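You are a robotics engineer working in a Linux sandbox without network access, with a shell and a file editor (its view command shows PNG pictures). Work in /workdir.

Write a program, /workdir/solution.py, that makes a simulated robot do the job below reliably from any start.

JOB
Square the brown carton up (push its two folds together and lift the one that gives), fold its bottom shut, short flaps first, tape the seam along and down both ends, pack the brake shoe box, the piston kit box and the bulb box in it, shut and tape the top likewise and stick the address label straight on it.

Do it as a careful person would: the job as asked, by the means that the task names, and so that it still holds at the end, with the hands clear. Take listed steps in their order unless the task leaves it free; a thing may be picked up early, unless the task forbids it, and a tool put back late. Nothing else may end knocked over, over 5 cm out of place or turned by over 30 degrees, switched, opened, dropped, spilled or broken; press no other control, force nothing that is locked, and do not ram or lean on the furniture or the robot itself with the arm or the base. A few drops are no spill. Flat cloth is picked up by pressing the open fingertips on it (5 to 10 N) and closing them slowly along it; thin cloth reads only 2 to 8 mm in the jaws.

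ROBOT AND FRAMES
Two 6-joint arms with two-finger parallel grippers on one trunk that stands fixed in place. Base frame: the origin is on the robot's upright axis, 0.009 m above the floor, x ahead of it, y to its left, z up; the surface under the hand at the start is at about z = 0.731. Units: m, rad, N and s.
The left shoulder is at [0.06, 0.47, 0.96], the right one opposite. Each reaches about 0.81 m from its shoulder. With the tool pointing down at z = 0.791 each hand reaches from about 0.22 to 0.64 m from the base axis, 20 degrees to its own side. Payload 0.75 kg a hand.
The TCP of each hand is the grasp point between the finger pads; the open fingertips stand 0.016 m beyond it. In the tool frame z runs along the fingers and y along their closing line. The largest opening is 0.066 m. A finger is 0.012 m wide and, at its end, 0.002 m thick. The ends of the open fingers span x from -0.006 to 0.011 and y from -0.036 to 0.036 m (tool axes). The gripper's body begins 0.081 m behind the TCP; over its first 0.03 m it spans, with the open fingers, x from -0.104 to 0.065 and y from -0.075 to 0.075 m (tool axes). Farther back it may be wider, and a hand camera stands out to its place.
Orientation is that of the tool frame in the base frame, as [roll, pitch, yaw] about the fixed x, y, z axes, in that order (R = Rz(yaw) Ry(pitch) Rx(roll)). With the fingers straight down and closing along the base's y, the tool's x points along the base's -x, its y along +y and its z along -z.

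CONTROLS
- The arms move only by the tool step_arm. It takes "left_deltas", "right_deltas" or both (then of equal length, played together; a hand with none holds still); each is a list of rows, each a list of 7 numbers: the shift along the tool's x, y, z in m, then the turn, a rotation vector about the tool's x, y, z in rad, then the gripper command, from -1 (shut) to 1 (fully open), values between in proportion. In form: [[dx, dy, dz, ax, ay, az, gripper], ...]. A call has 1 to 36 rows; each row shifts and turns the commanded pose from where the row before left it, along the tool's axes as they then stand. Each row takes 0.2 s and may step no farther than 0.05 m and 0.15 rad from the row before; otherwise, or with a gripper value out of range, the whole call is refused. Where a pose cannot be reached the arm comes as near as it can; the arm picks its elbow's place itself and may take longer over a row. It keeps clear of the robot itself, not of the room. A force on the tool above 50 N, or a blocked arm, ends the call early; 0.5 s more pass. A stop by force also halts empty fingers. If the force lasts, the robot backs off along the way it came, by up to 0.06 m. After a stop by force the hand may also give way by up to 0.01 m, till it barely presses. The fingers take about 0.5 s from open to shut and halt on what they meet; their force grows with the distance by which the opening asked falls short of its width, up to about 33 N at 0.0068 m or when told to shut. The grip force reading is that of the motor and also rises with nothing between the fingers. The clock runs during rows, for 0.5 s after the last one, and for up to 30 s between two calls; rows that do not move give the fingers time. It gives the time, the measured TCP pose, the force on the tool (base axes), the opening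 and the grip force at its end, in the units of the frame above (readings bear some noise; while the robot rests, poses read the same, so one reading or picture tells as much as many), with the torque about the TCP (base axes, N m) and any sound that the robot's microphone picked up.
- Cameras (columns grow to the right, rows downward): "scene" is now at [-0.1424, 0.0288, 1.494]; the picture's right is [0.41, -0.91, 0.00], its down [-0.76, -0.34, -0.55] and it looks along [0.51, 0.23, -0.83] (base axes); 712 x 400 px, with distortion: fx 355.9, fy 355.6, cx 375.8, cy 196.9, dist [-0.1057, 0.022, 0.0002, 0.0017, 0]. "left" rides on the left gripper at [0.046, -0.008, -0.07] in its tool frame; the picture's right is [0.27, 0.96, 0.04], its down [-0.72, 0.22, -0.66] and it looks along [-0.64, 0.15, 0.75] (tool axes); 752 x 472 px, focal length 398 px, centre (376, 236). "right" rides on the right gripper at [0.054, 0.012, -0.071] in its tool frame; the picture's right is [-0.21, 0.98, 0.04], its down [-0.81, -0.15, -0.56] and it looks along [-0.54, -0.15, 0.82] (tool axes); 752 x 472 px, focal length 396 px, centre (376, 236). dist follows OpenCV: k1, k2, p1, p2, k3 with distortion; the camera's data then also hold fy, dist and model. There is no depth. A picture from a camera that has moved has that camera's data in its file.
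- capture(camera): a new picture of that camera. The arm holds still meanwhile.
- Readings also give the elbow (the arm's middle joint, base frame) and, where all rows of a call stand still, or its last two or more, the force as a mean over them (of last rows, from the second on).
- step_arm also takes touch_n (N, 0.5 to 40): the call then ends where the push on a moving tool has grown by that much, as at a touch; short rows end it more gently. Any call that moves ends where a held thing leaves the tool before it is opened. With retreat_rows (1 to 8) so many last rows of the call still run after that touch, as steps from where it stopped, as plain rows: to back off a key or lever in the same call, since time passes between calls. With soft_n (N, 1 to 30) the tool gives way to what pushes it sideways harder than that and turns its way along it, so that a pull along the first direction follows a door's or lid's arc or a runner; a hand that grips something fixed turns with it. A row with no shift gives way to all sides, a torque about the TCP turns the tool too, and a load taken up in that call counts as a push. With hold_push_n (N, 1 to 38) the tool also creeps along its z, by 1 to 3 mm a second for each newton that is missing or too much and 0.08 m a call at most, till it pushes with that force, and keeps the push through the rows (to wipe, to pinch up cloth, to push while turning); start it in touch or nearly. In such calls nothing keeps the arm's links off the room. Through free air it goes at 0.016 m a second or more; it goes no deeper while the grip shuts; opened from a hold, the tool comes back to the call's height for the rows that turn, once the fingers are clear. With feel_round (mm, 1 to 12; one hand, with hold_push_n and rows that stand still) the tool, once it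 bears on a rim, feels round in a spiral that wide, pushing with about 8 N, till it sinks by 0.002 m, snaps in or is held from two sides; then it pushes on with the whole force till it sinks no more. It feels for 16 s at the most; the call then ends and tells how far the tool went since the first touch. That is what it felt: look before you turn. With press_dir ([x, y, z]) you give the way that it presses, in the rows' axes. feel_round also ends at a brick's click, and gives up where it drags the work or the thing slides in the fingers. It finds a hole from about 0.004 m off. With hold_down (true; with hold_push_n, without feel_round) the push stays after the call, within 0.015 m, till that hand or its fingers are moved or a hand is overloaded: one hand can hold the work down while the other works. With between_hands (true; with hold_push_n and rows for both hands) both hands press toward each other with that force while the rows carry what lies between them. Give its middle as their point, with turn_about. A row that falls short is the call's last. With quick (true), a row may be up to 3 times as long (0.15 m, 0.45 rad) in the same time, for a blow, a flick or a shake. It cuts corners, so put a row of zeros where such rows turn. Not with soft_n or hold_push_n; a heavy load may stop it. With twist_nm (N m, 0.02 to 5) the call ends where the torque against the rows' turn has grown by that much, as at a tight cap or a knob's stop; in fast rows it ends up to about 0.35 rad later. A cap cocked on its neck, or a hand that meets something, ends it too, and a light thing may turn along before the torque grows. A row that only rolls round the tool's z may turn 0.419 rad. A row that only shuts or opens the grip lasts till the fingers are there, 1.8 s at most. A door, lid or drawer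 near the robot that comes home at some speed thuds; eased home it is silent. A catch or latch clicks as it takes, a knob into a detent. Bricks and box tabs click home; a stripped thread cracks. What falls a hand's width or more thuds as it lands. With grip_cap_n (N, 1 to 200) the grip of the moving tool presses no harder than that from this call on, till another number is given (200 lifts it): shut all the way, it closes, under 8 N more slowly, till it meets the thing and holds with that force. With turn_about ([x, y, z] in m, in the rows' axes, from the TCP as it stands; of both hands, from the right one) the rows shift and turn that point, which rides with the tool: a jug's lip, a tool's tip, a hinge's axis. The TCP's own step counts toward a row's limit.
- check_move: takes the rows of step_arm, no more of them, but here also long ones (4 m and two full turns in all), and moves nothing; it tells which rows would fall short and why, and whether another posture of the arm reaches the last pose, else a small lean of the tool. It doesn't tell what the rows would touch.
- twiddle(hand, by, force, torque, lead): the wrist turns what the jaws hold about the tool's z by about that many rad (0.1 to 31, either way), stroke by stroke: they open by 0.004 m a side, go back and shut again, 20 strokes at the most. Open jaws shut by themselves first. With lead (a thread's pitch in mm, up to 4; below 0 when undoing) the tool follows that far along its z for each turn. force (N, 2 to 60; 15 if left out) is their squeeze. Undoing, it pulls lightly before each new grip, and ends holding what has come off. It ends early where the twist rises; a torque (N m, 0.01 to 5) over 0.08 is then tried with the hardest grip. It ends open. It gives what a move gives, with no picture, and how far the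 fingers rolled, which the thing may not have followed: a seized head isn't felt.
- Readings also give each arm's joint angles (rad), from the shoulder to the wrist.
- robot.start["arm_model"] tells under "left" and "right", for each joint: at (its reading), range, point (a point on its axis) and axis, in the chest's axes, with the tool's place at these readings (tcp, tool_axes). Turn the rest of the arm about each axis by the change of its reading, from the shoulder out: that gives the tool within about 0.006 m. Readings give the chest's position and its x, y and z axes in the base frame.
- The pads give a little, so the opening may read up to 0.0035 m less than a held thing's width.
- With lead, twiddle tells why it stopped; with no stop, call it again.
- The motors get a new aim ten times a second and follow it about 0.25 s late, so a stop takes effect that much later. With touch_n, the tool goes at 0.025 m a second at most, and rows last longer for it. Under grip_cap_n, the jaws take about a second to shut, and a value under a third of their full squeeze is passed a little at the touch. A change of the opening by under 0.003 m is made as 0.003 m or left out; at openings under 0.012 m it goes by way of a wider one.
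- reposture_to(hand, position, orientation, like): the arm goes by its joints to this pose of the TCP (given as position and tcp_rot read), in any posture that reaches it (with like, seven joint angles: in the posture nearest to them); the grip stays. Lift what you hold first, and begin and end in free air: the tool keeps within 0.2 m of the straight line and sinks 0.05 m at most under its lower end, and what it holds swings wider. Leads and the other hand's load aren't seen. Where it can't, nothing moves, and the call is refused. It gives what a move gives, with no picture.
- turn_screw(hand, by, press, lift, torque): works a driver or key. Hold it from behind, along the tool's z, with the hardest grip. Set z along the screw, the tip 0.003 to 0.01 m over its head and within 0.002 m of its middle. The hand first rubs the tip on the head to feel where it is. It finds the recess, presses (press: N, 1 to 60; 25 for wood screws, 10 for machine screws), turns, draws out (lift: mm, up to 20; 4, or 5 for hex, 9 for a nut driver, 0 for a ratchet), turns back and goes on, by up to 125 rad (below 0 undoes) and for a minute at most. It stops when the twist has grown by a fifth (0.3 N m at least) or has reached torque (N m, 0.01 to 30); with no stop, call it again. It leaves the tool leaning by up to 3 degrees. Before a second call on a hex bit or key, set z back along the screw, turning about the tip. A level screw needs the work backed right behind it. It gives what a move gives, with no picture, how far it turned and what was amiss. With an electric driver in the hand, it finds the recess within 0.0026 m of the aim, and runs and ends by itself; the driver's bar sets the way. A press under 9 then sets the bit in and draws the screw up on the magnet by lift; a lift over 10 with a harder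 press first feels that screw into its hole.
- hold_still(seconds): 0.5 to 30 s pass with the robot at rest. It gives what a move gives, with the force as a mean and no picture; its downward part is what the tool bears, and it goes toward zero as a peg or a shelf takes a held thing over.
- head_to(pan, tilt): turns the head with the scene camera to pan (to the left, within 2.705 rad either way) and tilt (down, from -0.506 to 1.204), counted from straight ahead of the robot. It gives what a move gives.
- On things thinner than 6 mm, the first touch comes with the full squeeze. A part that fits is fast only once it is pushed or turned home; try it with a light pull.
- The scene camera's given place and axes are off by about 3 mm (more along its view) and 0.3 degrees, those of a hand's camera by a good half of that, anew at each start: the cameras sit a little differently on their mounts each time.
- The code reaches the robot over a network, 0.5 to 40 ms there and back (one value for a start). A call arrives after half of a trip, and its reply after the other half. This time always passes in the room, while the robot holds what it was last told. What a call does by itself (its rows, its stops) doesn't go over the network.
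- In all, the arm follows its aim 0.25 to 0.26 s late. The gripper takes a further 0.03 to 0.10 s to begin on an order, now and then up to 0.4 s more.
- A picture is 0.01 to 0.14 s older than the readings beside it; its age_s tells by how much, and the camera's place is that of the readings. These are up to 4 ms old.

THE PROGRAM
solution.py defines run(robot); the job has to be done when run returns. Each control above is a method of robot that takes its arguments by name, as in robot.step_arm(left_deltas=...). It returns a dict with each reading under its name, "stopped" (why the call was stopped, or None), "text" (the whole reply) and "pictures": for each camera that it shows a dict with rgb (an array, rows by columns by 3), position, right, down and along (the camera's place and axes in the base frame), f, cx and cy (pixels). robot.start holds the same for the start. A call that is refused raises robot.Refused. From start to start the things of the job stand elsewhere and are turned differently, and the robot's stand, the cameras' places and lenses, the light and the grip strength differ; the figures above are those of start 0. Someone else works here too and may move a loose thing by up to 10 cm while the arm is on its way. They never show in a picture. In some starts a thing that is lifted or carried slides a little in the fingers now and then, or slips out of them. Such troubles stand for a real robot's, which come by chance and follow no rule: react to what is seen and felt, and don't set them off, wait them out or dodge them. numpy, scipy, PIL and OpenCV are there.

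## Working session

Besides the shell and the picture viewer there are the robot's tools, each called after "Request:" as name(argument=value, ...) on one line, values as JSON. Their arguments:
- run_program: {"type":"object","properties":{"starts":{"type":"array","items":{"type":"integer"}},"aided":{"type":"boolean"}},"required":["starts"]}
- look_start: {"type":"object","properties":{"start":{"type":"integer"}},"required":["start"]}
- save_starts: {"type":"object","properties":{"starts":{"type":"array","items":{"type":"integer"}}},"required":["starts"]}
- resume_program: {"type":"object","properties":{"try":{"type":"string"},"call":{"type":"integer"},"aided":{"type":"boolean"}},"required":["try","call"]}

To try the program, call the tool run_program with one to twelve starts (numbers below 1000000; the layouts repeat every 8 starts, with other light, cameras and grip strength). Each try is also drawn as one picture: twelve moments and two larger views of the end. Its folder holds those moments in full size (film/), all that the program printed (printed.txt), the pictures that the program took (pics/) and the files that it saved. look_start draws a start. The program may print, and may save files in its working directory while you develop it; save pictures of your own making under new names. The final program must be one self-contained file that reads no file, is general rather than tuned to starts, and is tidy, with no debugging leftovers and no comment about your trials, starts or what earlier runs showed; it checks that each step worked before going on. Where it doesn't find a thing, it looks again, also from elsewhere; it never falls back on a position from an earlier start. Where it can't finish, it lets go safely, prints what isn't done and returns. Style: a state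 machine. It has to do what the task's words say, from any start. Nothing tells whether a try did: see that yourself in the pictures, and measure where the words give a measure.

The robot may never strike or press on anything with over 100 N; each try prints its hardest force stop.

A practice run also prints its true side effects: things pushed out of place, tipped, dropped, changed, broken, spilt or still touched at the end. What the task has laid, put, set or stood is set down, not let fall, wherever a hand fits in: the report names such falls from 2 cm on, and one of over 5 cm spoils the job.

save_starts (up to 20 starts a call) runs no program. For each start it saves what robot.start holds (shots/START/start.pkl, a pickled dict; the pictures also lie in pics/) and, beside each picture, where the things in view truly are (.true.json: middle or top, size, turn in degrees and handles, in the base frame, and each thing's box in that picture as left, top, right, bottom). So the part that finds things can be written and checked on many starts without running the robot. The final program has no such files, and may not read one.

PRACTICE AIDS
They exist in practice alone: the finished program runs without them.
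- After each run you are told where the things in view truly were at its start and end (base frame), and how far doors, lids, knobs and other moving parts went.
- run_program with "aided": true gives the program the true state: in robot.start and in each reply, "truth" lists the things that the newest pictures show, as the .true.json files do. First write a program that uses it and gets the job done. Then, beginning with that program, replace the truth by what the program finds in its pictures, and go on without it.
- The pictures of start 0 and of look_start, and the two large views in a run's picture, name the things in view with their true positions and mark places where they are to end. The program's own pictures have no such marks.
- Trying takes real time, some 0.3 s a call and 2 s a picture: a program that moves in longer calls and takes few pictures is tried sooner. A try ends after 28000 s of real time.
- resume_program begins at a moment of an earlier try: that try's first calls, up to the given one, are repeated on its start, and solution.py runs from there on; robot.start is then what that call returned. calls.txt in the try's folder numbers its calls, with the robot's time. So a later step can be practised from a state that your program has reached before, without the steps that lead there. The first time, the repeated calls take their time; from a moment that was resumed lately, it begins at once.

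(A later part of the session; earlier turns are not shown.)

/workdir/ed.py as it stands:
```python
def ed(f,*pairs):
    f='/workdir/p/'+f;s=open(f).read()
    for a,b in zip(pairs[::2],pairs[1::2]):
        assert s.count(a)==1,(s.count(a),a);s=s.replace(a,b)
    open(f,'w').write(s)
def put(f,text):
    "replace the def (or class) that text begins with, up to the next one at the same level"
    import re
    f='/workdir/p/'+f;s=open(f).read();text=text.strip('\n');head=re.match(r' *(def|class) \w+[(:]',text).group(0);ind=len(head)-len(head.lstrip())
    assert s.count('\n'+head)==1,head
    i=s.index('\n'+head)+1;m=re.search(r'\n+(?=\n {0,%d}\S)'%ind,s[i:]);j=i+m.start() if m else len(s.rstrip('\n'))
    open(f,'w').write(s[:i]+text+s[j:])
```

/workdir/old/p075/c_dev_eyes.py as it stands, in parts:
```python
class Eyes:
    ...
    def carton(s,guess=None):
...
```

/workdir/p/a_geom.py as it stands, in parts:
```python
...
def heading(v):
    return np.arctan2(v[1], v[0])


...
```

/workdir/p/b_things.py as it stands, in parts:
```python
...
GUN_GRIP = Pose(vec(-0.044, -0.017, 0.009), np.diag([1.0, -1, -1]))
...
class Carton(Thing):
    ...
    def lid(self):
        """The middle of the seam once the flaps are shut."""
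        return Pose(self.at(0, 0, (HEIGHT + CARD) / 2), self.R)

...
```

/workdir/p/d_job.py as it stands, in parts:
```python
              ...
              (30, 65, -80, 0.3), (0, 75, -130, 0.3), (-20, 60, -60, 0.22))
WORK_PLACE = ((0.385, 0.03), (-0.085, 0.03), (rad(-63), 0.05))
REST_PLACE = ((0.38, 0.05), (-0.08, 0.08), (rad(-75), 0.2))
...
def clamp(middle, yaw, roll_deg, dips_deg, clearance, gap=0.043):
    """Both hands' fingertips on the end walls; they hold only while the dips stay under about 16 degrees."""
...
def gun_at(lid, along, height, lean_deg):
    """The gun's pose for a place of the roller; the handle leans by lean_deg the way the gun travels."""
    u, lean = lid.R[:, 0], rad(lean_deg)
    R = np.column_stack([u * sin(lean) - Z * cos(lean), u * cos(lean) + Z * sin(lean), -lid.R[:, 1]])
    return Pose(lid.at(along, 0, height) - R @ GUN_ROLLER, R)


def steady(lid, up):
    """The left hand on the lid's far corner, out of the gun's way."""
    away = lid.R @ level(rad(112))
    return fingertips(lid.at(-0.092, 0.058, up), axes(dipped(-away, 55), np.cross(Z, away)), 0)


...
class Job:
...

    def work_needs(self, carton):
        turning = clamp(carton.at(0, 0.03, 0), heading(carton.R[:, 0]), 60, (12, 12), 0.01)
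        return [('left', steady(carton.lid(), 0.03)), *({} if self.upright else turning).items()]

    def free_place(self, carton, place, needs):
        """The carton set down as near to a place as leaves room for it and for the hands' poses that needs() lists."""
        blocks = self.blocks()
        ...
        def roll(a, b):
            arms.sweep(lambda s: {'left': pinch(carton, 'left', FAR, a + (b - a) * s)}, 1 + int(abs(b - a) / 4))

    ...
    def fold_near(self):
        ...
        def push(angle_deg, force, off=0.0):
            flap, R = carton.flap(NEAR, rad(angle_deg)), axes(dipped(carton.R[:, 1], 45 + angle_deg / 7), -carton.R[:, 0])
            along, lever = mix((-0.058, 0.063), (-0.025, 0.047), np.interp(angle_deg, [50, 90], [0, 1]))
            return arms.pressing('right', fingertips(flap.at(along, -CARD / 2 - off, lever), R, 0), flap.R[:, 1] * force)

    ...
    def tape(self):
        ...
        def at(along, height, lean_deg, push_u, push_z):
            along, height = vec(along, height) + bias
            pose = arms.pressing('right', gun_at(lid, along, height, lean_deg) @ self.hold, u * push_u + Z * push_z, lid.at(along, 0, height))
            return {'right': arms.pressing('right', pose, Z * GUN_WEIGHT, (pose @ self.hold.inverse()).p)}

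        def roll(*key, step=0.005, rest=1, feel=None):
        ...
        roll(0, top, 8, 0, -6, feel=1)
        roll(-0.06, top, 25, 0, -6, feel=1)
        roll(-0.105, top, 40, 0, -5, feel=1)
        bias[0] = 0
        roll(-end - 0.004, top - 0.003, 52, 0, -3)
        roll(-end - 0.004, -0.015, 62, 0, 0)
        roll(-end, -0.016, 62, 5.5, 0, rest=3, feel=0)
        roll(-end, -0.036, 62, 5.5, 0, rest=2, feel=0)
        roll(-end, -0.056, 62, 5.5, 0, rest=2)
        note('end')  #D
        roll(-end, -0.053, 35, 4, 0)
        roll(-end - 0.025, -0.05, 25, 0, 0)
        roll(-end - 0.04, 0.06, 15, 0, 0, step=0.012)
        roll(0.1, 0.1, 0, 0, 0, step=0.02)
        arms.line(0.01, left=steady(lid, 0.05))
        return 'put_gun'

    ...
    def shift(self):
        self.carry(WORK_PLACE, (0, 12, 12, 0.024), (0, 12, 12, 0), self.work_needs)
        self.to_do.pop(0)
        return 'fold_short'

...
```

```bash
cd /workdir && cat > /tmp/e.py <<'E'
from ed import *
ed('d_job.py',"(-0.025, 0.047), np.interp","(-0.008, 0.047), np.interp",
"roll(-end, -0.056, 62, 5.5, 0, rest=2)","roll(-end, -0.054, 59, 5.5, 0, rest=3)",
"(0, 12, 12, 0.024), (0, 12, 12, 0)","(0, 13, 13, 0.033), (0, 13, 13, 0)",
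"WORK_PLACE = ((0.385, 0.03), (-0.085, 0.03)","WORK_PLACE = ((0.385, 0.03), (-0.085, 0.045)")
put('d_job.py','''
    def work_needs(self, carton):
        turning = clamp(carton.at(0, 0.03, 0), heading(carton.R[:, 0]), 60, (12, 12), 0.01)
        taping = {'right': gun_at(carton.lid(), -0.125, -0.05, 59) @ GUN_GRIP}
        return [('left', steady(carton.lid(), 0.03)), *(taping if self.upright else turning).items()]
''')
E
PYTHONPATH=. python3 /tmp/e.py; export OPENBLAS_NUM_THREADS=1; python3 t/dry3.py -t 5 -s hold_flaps,shift,tape,tip_over,fold_far,fold_near,stand,fold_short| cut -c1-220; ./mk2 -w 'brown carton'
```

```text
L0 t=856 views 18 (385,-85,-63) (413,-80,-75) (317,-40,-80) (415,-70,-66)
  hold_flaps: r.cam-l.rail 0@17
  tip_over: l.wrist-deck 4@20
  hold_flaps^: r.cam-l.rail 0@17
L1 t=860 views 20 (415,-40,-60) (363,-53,-86) (350,-40,-100) (395,-40,-60)
  square: r.reach 4@53
  hold_flaps: r.cam-l.rail 0@17
  tip_over: r.rail-gun 3@19
  shift^: r.cam-gun -4@26
  hold_flaps^: r.cam-l.rail 0@17
L2 t=862 views 18 (385,-85,-63) (380,-80,-86) (367,-40,-90) (415,-70,-66)
  hold_flaps: r.cam-l.rail 0@17
  hold_flaps^: r.cam-l.rail 0@17
L3 t=867 views 20 (365,-70,-66) (397,-53,-86) (367,-40,-90) (405,-55,-66)
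  square: r.reach 4@53
  hold_flaps: r.cam-l.rail 0@17
  tip_over: l.rail-deck -3@19
  hold_flaps^: r.cam-l.rail 0@17
  tape^: r.GUN-l.arm -5@44, r.q2 3@47
L4 t=879 views 16 (385,-85,-63) (380,-80,-86) (317,-60,-80) (405,-70,-66)
  hold_flaps: r.cam-l.rail 0@17
  hold_flaps^: r.cam-l.rail 0@17
  tape^: r.GUN-l.arm 4@45
L5 t=892 views 18 (385,-85,-63) (397,-80,-75) (367,-40,-80) (405,-70,-66)
  hold_flaps: r.cam-l.rail 0@17
  hold_flaps^: r.cam-l.rail 0@17
  tape^: r.GUN-l.arm 5@45
L6 t=867 views 16 (385,-85,-63) (380,-107,-86) (333,-40,-80) (415,-70,-66)
  square: l.reach 4@41
  hold_flaps: r.cam-l.rail 0@17
  hold_flaps^: r.cam-l.rail 0@17
L7 t=855 views 16 (365,-100,-66) (380,-80,-86) (300,-80,-90) (415,-70,-66)
  hold_flaps: r.cam-l.rail 0@17
  tip_over: l.rail-deck -3@19
  shift^: r.q6 -1@19
  hold_flaps^: r.cam-l.rail 0@17
```

Request:
run_program(starts=[16,17,18,19], aided=true)

```text
start 16: the program ran to its end; ended at 654 s after 338 calls; force stops 1, the hardest at 50 N; side effects: pa carton right is still touched; pa carton left is still touched; picture: runs/088_start16/film.png
truly, at the start (base frame, m): brown carton middle [0.451, -0.077, 0.733], turned -102.0 degrees; brake shoe box middle [0.369, 0.165, 0.751], turned -101.0 degrees; brown carton inside top [0.407, -0.068, 0.81], turned -102.0 degrees; piston kit box middle [0.481, 0.194, 0.752], turned -119.0 degrees; bulb box middle [0.538, 0.12, 0.749], turned -104.0 degrees; address label middle [0.648, 0.126, 0.806], turned -102.0 degrees; brown carton back bottom flap middle [0.333, -0.205, 0.742], turned to 0.0 degrees (shut 90.0, open 0.0); brown carton front bottom flap middle [0.364, -0.059, 0.733], turned to 0.0 degrees (shut 90.0, open 0.0); brown carton left bottom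 flap middle [0.375, -0.025, 0.74], turned to 0.0 degrees (shut 90.0, open 0.0); brown carton back wall middle [0.42, -0.224, 0.742], turned to 178.0 degrees (shut 90.0, open 0.0); brown carton left wall middle [0.459, -0.043, 0.74], turned to 2.0 degrees (shut 90.0, open 0.0); brown carton back top flap middle [0.506, -0.243, 0.742], turned to 0.0 degrees (shut 90.0, open 0.0); brown carton front top flap middle [0.538, -0.096, 0.733], turned to 0.0 degrees (shut 90.0, open 0.0); brown carton left top flap middle [0.542, -0.061, 0.74], turned to 0.0 degrees (shut 90.0, open 0.0); label feeder middle [0.674, 0.12, 0.769], turned -102.0 degrees; carton leaflet middle [0.722, -0.213, 0.864], turned -102.0 degrees
truly, at the end (base frame, m): brown carton middle [0.384, -0.024, 0.783], turned -76.0 degrees; brake shoe box middle [0.331, -0.104, 0.758], turned 16.0 degrees; piston kit box middle [0.316, 0.03, 0.759], turned 14.0 degrees; bulb box middle [0.333, -0.035, 0.752], turned 14.0 degrees; address label middle [0.648, 0.126, 0.806], turned -102.0 degrees; brown carton left wall middle [0.282, 0.068, 0.784], turned to 91.4 degrees (shut 90.0, open 0.0); brown carton right wall middle [0.337, -0.149, 0.783], turned to 91.4 degrees (shut 90.0, open 0.0); brown carton right top flap middle [0.337, -0.15, 0.868], turned to -1.2 degrees (shut 90.0, open 0.0); brown carton left top flap middle [0.282, 0.068, 0.868], turned to -0.0 degrees (shut 90.0, open 0.0); brown carton left bottom flap middle [0.29, 0.03, 0.737], turned to 89.9 degrees (shut 90.0, open 0.0); brown carton right bottom flap middle [0.328, -0.112, 0.737], turned to 89.9 degrees (shut 90.0, open 0.0); brown carton back wall middle [0.234, -0.058, 0.784], turned to 88.6 degrees (shut 90.0, open 0.0);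 brown carton back top flap middle [0.233, -0.058, 0.872], turned to -1.5 degrees (shut 90.0, open 0.0); brown carton front top flap middle [0.384, -0.024, 0.872], turned to 0.7 degrees (shut 90.0, open 0.0); brown carton front bottom flap middle [0.347, -0.033, 0.733], turned to 90.2 degrees (shut 90.0, open 0.0); red tape gun middle [0.401, -0.458, 0.76], turned -71.0 degrees
truly, parts that move: brown carton back bottom flap turns from 90 (shut) to 0 (open) degrees: 0 at the start, 0 to 90.3 on the way, 90.2 at the end; brown carton front bottom flap turns from 90 (shut) to 0 (open) degrees: 0 at the start, 0 to 90.3 on the way, 90.2 at the end; brown carton left bottom flap turns from 90 (shut) to 0 (open) degrees: 0 at the start, 0 to 141.4 on the way, 89.9 at the end; brown carton back wall turns from 90 (shut) to 0 (open) degrees: 178 at the start, 45 to 178 on the way, 88.6 at the end; brown carton left wall turns from 90 (shut) to 0 (open) degrees: 2 at the start, 2 to 135 on the way, 91.4 at the end; brown carton back top flap turns from 90 (shut) to 0 (open) degrees: 0 at the start, -1.7 to 1.9 on the way, -1.5 at the end; brown carton front top flap turns from 90 (shut) to 0 (open) degrees: 0 at the start, 0 to 8.5 on the way, 0.7 at the end; brown carton left top flap turns from 90 (shut) to 0 (open) degrees: 0 at the start, 0 to 0 on the way, -0 at the end
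shift: stopped in row 7 (left hand): the force on the tool passed its limit at 50 N (the readings are from after the stop); the commanded pose is now the measured one

start 17: the program ran to its end; ended at 512 s after 261 calls; force stops 0; side effects: none; picture: runs/088_start17/film.png
truly, at the start (base frame, m): brake shoe box middle [0.297, 0.317, 0.769], turned -70.0 degrees; brown carton inside top [0.302, 0.033, 0.827], turned -64.0 degrees; piston kit box middle [0.38, 0.297, 0.77], turned -79.0 degrees; bulb box middle [0.448, 0.305, 0.767], turned -91.0 degrees; address label middle [0.546, 0.308, 0.824], turned -106.0 degrees; brown carton back wall middle [0.408, -0.082, 0.759], turned to 178.0 degrees (shut 90.0, open 0.0); brown carton back bottom flap middle [0.328, -0.121, 0.759], turned to 0.0 degrees (shut 90.0, open 0.0); brown carton left wall middle [0.326, 0.084, 0.757], turned to 2.0 degrees (shut 90.0, open 0.0); brown carton front bottom flap middle [0.262, 0.014, 0.75], turned to 0.0 degrees (shut 90.0, open 0.0); brown carton back top flap middle [0.488, -0.042, 0.759], turned to 0.0 degrees (shut 90.0, open 0.0); brown carton left bottom flap middle [0.25, 0.047, 0.757], turned to 0.0 degrees (shut 90.0, open 0.0); brown carton front top flap middle [0.422, 0.092, 0.75], turned to 0.0 degrees (shut 90.0, open 0.0); brown carton left top flap middle [0.403, 0.122, 0.757], turned to 0.0 degrees (shut 90.0, open 0.0); label feeder middle [0.571, 0.301, 0.786], turned -106.0 degrees; carton leaflet middle [0.689, -0.02, 0.881], turned -89.0 degrees; red tape gun middle [0.474, -0.348, 0.777], turned 41.0 degrees
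truly, at the end (base frame, m): brown carton middle [0.43, -0.037, 0.801], turned -89.0 degrees; brake shoe box middle [0.297, 0.317, 0.769], turned -70.0 degrees; piston kit box middle [0.38, 0.297, 0.77], turned -79.0 degrees; bulb box middle [0.448, 0.305, 0.767], turned -91.0 degrees; address label middle [0.546, 0.308, 0.824], turned -106.0 degrees; brown carton left top flap middle [0.351, 0.077, 0.886], turned to 0.0 degrees (shut 90.0, open 0.0); brown carton left wall middle [0.351, 0.077, 0.801], turned to 92.2 degrees (shut 90.0, open 0.0); brown carton right top flap middle [0.355, -0.147, 0.886], turned to 0.1 degrees (shut 90.0, open 0.0); label feeder middle [0.571, 0.301, 0.786], turned -106.0 degrees; brown carton left bottom flap middle [0.35, 0.039, 0.754], turned to 89.9 degrees (shut 90.0, open 0.0); brown carton back top flap middle [0.277, -0.033, 0.89], turned to 0.8 degrees (shut 90.0, open 0.0); brown carton right wall middle [0.354, -0.147, 0.801], turned to 92.2 degrees (shut 90.0, open 0.0); red tape gun middle [0.479, -0.343, 0.777], turned 41.0 degrees; brown carton back wall middle [0.276, -0.033, 0.801], turned to 87.8 degrees (shut 90.0, open 0.0); brown carton front top flap middle [0.429, -0.037, 0.89], turned to 0.8 degrees (shut 90.0, open 0.0); brown carton front bottom flap middle [0.392, -0.038, 0.75], turned to 90.2 degrees (shut 90.0, open 0.0)
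truly, parts that move: brown carton back wall turns from 90 (shut) to 0 (open) degrees: 178 at the start, 46.4 to 178 on the way, 87.8 at the end; brown carton back bottom flap turns from 90 (shut) to 0 (open) degrees: 0 at the start, 0 to 90.3 on the way, 90.2 at the end; brown carton left wall turns from 90 (shut) to 0 (open) degrees: 2 at the start, 2 to 133.6 on the way, 92.2 at the end; brown carton front bottom flap turns from 90 (shut) to 0 (open) degrees: 0 at the start, -0.8 to 90.3 on the way, 90.2 at the end; brown carton back top flap turns from 90 (shut) to 0 (open) degrees: 0 at the start, 0 to 1.6 on the way, 0.8 at the end; brown carton left bottom flap turns from 90 (shut) to 0 (open) degrees: 0 at the start, 0 to 140.6 on the way, 89.9 at the end; brown carton front top flap turns from 90 (shut) to 0 (open) degrees: 0 at the start, 0 to 5.3 on the way, 0.8 at the end; brown carton left top flap turns from 90 (shut) to 0 (open) degrees: 0 at the start, 0 to 0 on the way, 0 at the end
pick_box: the brake shoe box is not to be seen as it should stand

start 18: the program ran to its end; ended at 416 s after 213 calls; force stops 0; side effects: none; picture: runs/088_start18/film.png
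truly, at the start (base frame, m): brown carton middle [0.442, -0.044, 0.735], turned -92.0 degrees; brake shoe box middle [0.481, 0.22, 0.755], turned -77.0 degrees; brown carton inside top [0.398, -0.042, 0.812], turned -92.0 degrees; piston kit box middle [0.571, 0.183, 0.756], turned -102.0 degrees; bulb box middle [0.65, 0.227, 0.753], turned -93.0 degrees; address label middle [0.742, 0.218, 0.809], turned -97.0 degrees; brown carton left bottom flap middle [0.359, -0.005, 0.742], turned to 0.0 degrees (shut 90.0, open 0.0); brown carton left wall middle [0.444, -0.009, 0.742], turned to 2.0 degrees (shut 90.0, open 0.0); brown carton back bottom flap middle [0.347, -0.19, 0.744], turned to 0.0 degrees (shut 90.0, open 0.0); brown carton front bottom flap middle [0.353, -0.04, 0.735], turned to 0.0 degrees (shut 90.0, open 0.0); brown carton back wall middle [0.436, -0.194, 0.744], turned to 178.0 degrees (shut 90.0, open 0.0); brown carton left top flap middle [0.529, -0.012, 0.742], turned to 0.0 degrees (shut 90.0, open 0.0); brown carton front top flap middle [0.531, -0.048, 0.735], turned to 0.0 degrees (shut 90.0, open 0.0); brown carton back top flap middle [0.525, -0.197, 0.744], turned to 0.0 degrees (shut 90.0, open 0.0); label feeder middle [0.767, 0.215, 0.771], turned -97.0 degrees
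truly, at the end (base frame, m): brown carton middle [0.342, -0.128, 0.86], turned -50.0 degrees; brake shoe box middle [0.481, 0.22, 0.755], turned -77.0 degrees; brown carton inside top [0.401, -0.079, 0.905], turned -50.0 degrees; piston kit box middle [0.571, 0.183, 0.756], turned -102.0 degrees; bulb box middle [0.65, 0.227, 0.753], turned -93.0 degrees; address label middle [0.742, 0.218, 0.809], turned -97.0 degrees; brown carton front bottom flap middle [0.365, -0.109, 0.934], turned to 52.0 degrees (shut 90.0, open 0.0); brown carton right bottom flap middle [0.449, -0.136, 0.908], turned to 87.6 degrees (shut 90.0, open 0.0); brown carton right wall middle [0.473, -0.165, 0.86], turned to 89.4 degrees (shut 90.0, open 0.0); brown carton back bottom flap middle [0.437, -0.05, 0.934], turned to 53.0 degrees (shut 90.0, open 0.0); brown carton left bottom flap middle [0.354, -0.023, 0.908], turned to 87.5 degrees (shut 90.0, open 0.0); brown carton front top flap middle [0.343, -0.127, 0.771], turned to 2.1 degrees (shut 90.0, open 0.0); brown carton right top flap middle [0.473, -0.165, 0.775], turned to 0.1 degrees (shut 90.0, open 0.0); brown carton back wall middle [0.46, -0.031, 0.86], turned to 90.6 degrees (shut 90.0, open 0.0); brown carton left wall middle [0.329, 0.006, 0.86], turned to 89.4 degrees (shut 90.0, open 0.0); red tape gun middle [0.541, -0.433, 0.762], turned -30.0 degrees
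truly, parts that move: brown carton left bottom flap turns from 90 (shut) to 0 (open) degrees: 0 at the start, 0 to 139.4 on the way, 87.5 at the end; brown carton left wall turns from 90 (shut) to 0 (open) degrees: 2 at the start, 2 to 135 on the way, 89.4 at the end; brown carton back bottom flap turns from 90 (shut) to 0 (open) degrees: 0 at the start, 0 to 90.3 on the way, 53 at the end; brown carton front bottom flap turns from 90 (shut) to 0 (open) degrees: 0 at the start, 0 to 90.3 on the way, 52 at the end; brown carton back wall turns from 90 (shut) to 0 (open) degrees: 178 at the start, 45 to 178 on the way, 90.6 at the end; brown carton left top flap turns from 90 (shut) to 0 (open) degrees: 0 at the start, 0 to 0 on the way, 0 at the end; brown carton front top flap turns from 90 (shut) to 0 (open) degrees: 0 at the start, 0 to 10.5 on the way, 2.1 at the end; brown carton back top flap turns from 90 (shut) to 0 (open) degrees: 0 at the start, -0.7 to 6.6 on the way, 1.5 at the end
check_tape: the tape does not run along the whole seam and down both ends

start 19: the program ran to its end; ended at 511 s after 267 calls; force stops 0; side effects: none; picture: runs/088_start19/film.png
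truly, at the start (base frame, m): brown carton middle [0.428, 0.043, 0.735], turned -87.0 degrees; brake shoe box middle [0.302, 0.265, 0.755], turned -77.0 degrees; brown carton inside top [0.383, 0.041, 0.811], turned -87.0 degrees; piston kit box middle [0.388, 0.317, 0.757], turned -77.0 degrees; bulb box middle [0.465, 0.276, 0.753], turned -92.0 degrees; address label middle [0.573, 0.283, 0.808], turned -82.0 degrees; brown carton front bottom flap middle [0.339, 0.038, 0.735], turned to 0.0 degrees (shut 90.0, open 0.0); brown carton left bottom flap middle [0.341, 0.074, 0.741], turned to 0.0 degrees (shut 90.0, open 0.0); brown carton back bottom flap middle [0.348, -0.111, 0.744], turned to 0.0 degrees (shut 90.0, open 0.0); brown carton left wall middle [0.426, 0.078, 0.741], turned to 2.0 degrees (shut 90.0, open 0.0); brown carton back wall middle [0.436, -0.106, 0.744], turned to 178.0 degrees (shut 90.0, open 0.0); label feeder middle [0.598, 0.287, 0.77], turned -82.0 degrees; brown carton left top flap middle [0.511, 0.083, 0.741], turned to 0.0 degrees (shut 90.0, open 0.0); brown carton front top flap middle [0.517, 0.048, 0.735], turned to 0.0 degrees (shut 90.0, open 0.0); brown carton back top flap middle [0.525, -0.101, 0.744], turned to 0.0 degrees (shut 90.0, open 0.0); carton leaflet middle [0.701, -0.019, 0.866], turned -90.0 degrees
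truly, at the end (base frame, m): brown carton middle [0.438, -0.041, 0.785], turned -89.0 degrees; brake shoe box middle [0.302, 0.265, 0.755], turned -77.0 degrees; piston kit box middle [0.388, 0.317, 0.757], turned -77.0 degrees; bulb box middle [0.465, 0.276, 0.753], turned -92.0 degrees; address label middle [0.573, 0.283, 0.808], turned -82.0 degrees; brown carton left top flap middle [0.358, 0.072, 0.87], turned to 0.0 degrees (shut 90.0, open 0.0); brown carton left wall middle [0.358, 0.072, 0.785], turned to 92.1 degrees (shut 90.0, open 0.0); brown carton left bottom flap middle [0.358, 0.034, 0.738], turned to 89.9 degrees (shut 90.0, open 0.0); brown carton right top flap middle [0.364, -0.152, 0.87], turned to 0.1 degrees (shut 90.0, open 0.0); brown carton back top flap middle [0.285, -0.039, 0.874], turned to 1.3 degrees (shut 90.0, open 0.0); brown carton back wall middle [0.284, -0.039, 0.785], turned to 87.9 degrees (shut 90.0, open 0.0); label feeder middle [0.598, 0.287, 0.77], turned -82.0 degrees; brown carton front top flap middle [0.438, -0.041, 0.874], turned to -0.9 degrees (shut 90.0, open 0.0); brown carton front bottom flap middle [0.4, -0.042, 0.735], turned to 90.2 degrees (shut 90.0, open 0.0); brown carton right wall middle [0.364, -0.152, 0.785], turned to 92.1 degrees (shut 90.0, open 0.0); red tape gun middle [0.517, -0.35, 0.762], turned -6.0 degrees
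truly, parts that move: brown carton front bottom flap turns from 90 (shut) to 0 (open) degrees: 0 at the start, 0 to 90.3 on the way, 90.2 at the end; brown carton left bottom flap turns from 90 (shut) to 0 (open) degrees: 0 at the start, 0 to 142.9 on the way, 89.9 at the end; brown carton back bottom flap turns from 90 (shut) to 0 (open) degrees: 0 at the start, 0 to 90.3 on the way, 90.2 at the end; brown carton left wall turns from 90 (shut) to 0 (open) degrees: 2 at the start, 2 to 134 on the way, 92.1 at the end; brown carton back wall turns from 90 (shut) to 0 (open) degrees: 178 at the start, 46 to 178 on the way, 87.9 at the end; brown carton left top flap turns from 90 (shut) to 0 (open) degrees: 0 at the start, 0 to 0 on the way, 0 at the end; brown carton front top flap turns from 90 (shut) to 0 (open) degrees: 0 at the start, -0.9 to 7.3 on the way, -0.9 at the end; brown carton back top flap turns from 90 (shut) to 0 (open) degrees: 0 at the start, -0.8 to 2.9 on the way, 1.3 at the end
pick_box: the brake shoe box is not to be seen as it should stand
```

```bash
cd /workdir; for s in 16 17 18 19; do echo "#### $s"; ./LD 088_start$s | tail -7 | cut -c1-230; done
```

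```text
#### 16
  [95] out l(-1,0,-2) w45 | bro(382,-23,783)-76/90
== 21 shift call 328 t=637
  [96] look carto(307,-38,788,-76) by(-2,-1,-1) 88,-3,1,4,5,90 0.87 l(0,0,-2) w45 | 
  [97] look carto(306,-39,788,-76) by(0,0,0) 87,-3,1,4,5,90 0.87 l(1,-1,3) w45 r(0,0,1) w43 | confirm
  STOP 335 stopped in row 7 (left hand): the force on the tool passed its limit at 50 N (the readings are from after the stop); the commanded pose is now the measured one
  [98] TROUBLE stopped in row 7 (left hand): the force on the tool passed its limit at 50 N (the readings are from after the stop); the commanded pose is now the measured one l(0,0,0) w45 r(0,0,0) w43 | bro(384,-24,783)-76/90
== 22 recover call 338 t=654
#### 17
== 15 pick_box call 255 t=506
  [68] look brake(301,315,749,-70) by(0,0,0) 54 0.60 l(-1,0,0) w43 r(0,0,0) w43 | bro(430,-37,801)-89/90
  [69] look pisto(384,294,749,-79) by(0,0,0) 55 0.68 | 
  [70] look bulb (451,300,749,-91) by(0,0,0) 55 0.68 | 
  [71] look brake(301,318,749,-68) by(0,3,2) 52 0.35 l(0,-1,1) w66 | 
  [72] TROUBLE the brake shoe box is not to be seen as it should stand | 
== 16 recover call 261 t=510
#### 18
== 12 check_tape call 206 t=408
  [54] look carto(400,-81,859,-50) by(7,5,4) 88,49,89,88,90,3 0.94 l(0,-1,-1) w0 r(0,1,-1) w36 | sq89 bb53 bl88 bro(342,-128,860)-50/90
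  tape 96,95,93,94,106,103,104,103,104,104,104,104,104,104,103,103,102,102,102,102,102,103,103,103,102,102,102,102,101,101,101,102,102,102,102,101
  tape 100,100,99,99,99
  tape 104,101,101,99,100
  [58] TROUBLE the tape does not run along the whole seam and down both ends l(1,-1,0) w66 r(0,0,-1) w66 | 
== 13 recover call 213 t=416
#### 19
== 15 pick_box call 261 t=506
  [68] look brake(324,258,732,-78) by(7,-4,-1) 51 0.62 l(0,-2,-1) w42 r(0,-1,-1) w43 | bro(438,-41,785)-89/90
  [69] look pisto(394,316,732,-76) by(-4,-2,2) 62 0.88 | 
  [70] look bulb (474,276,732,-90) by(-2,1,0) 61 0.68 | 
  [71] look brake(316,278,732,-77) by(-8,20,1) 50 0.38 l(-2,0,0) w66 | 
  [72] TROUBLE the brake shoe box is not to be seen as it should stand | 
== 16 recover call 267 t=510
```

```bash
cd /workdir && ls && wc -l p/*.py
```

```text
L
LD
LL
__pycache__
ed.py
exp
mk
mk2
old
p
pics
runs
shots
solution.py
src
start0
t
  316 p/a_geom.py
  188 p/b_things.py
  280 p/c_eyes.py
  610 p/d_job.py
   59 p/z_dev.py
 1453 total
```

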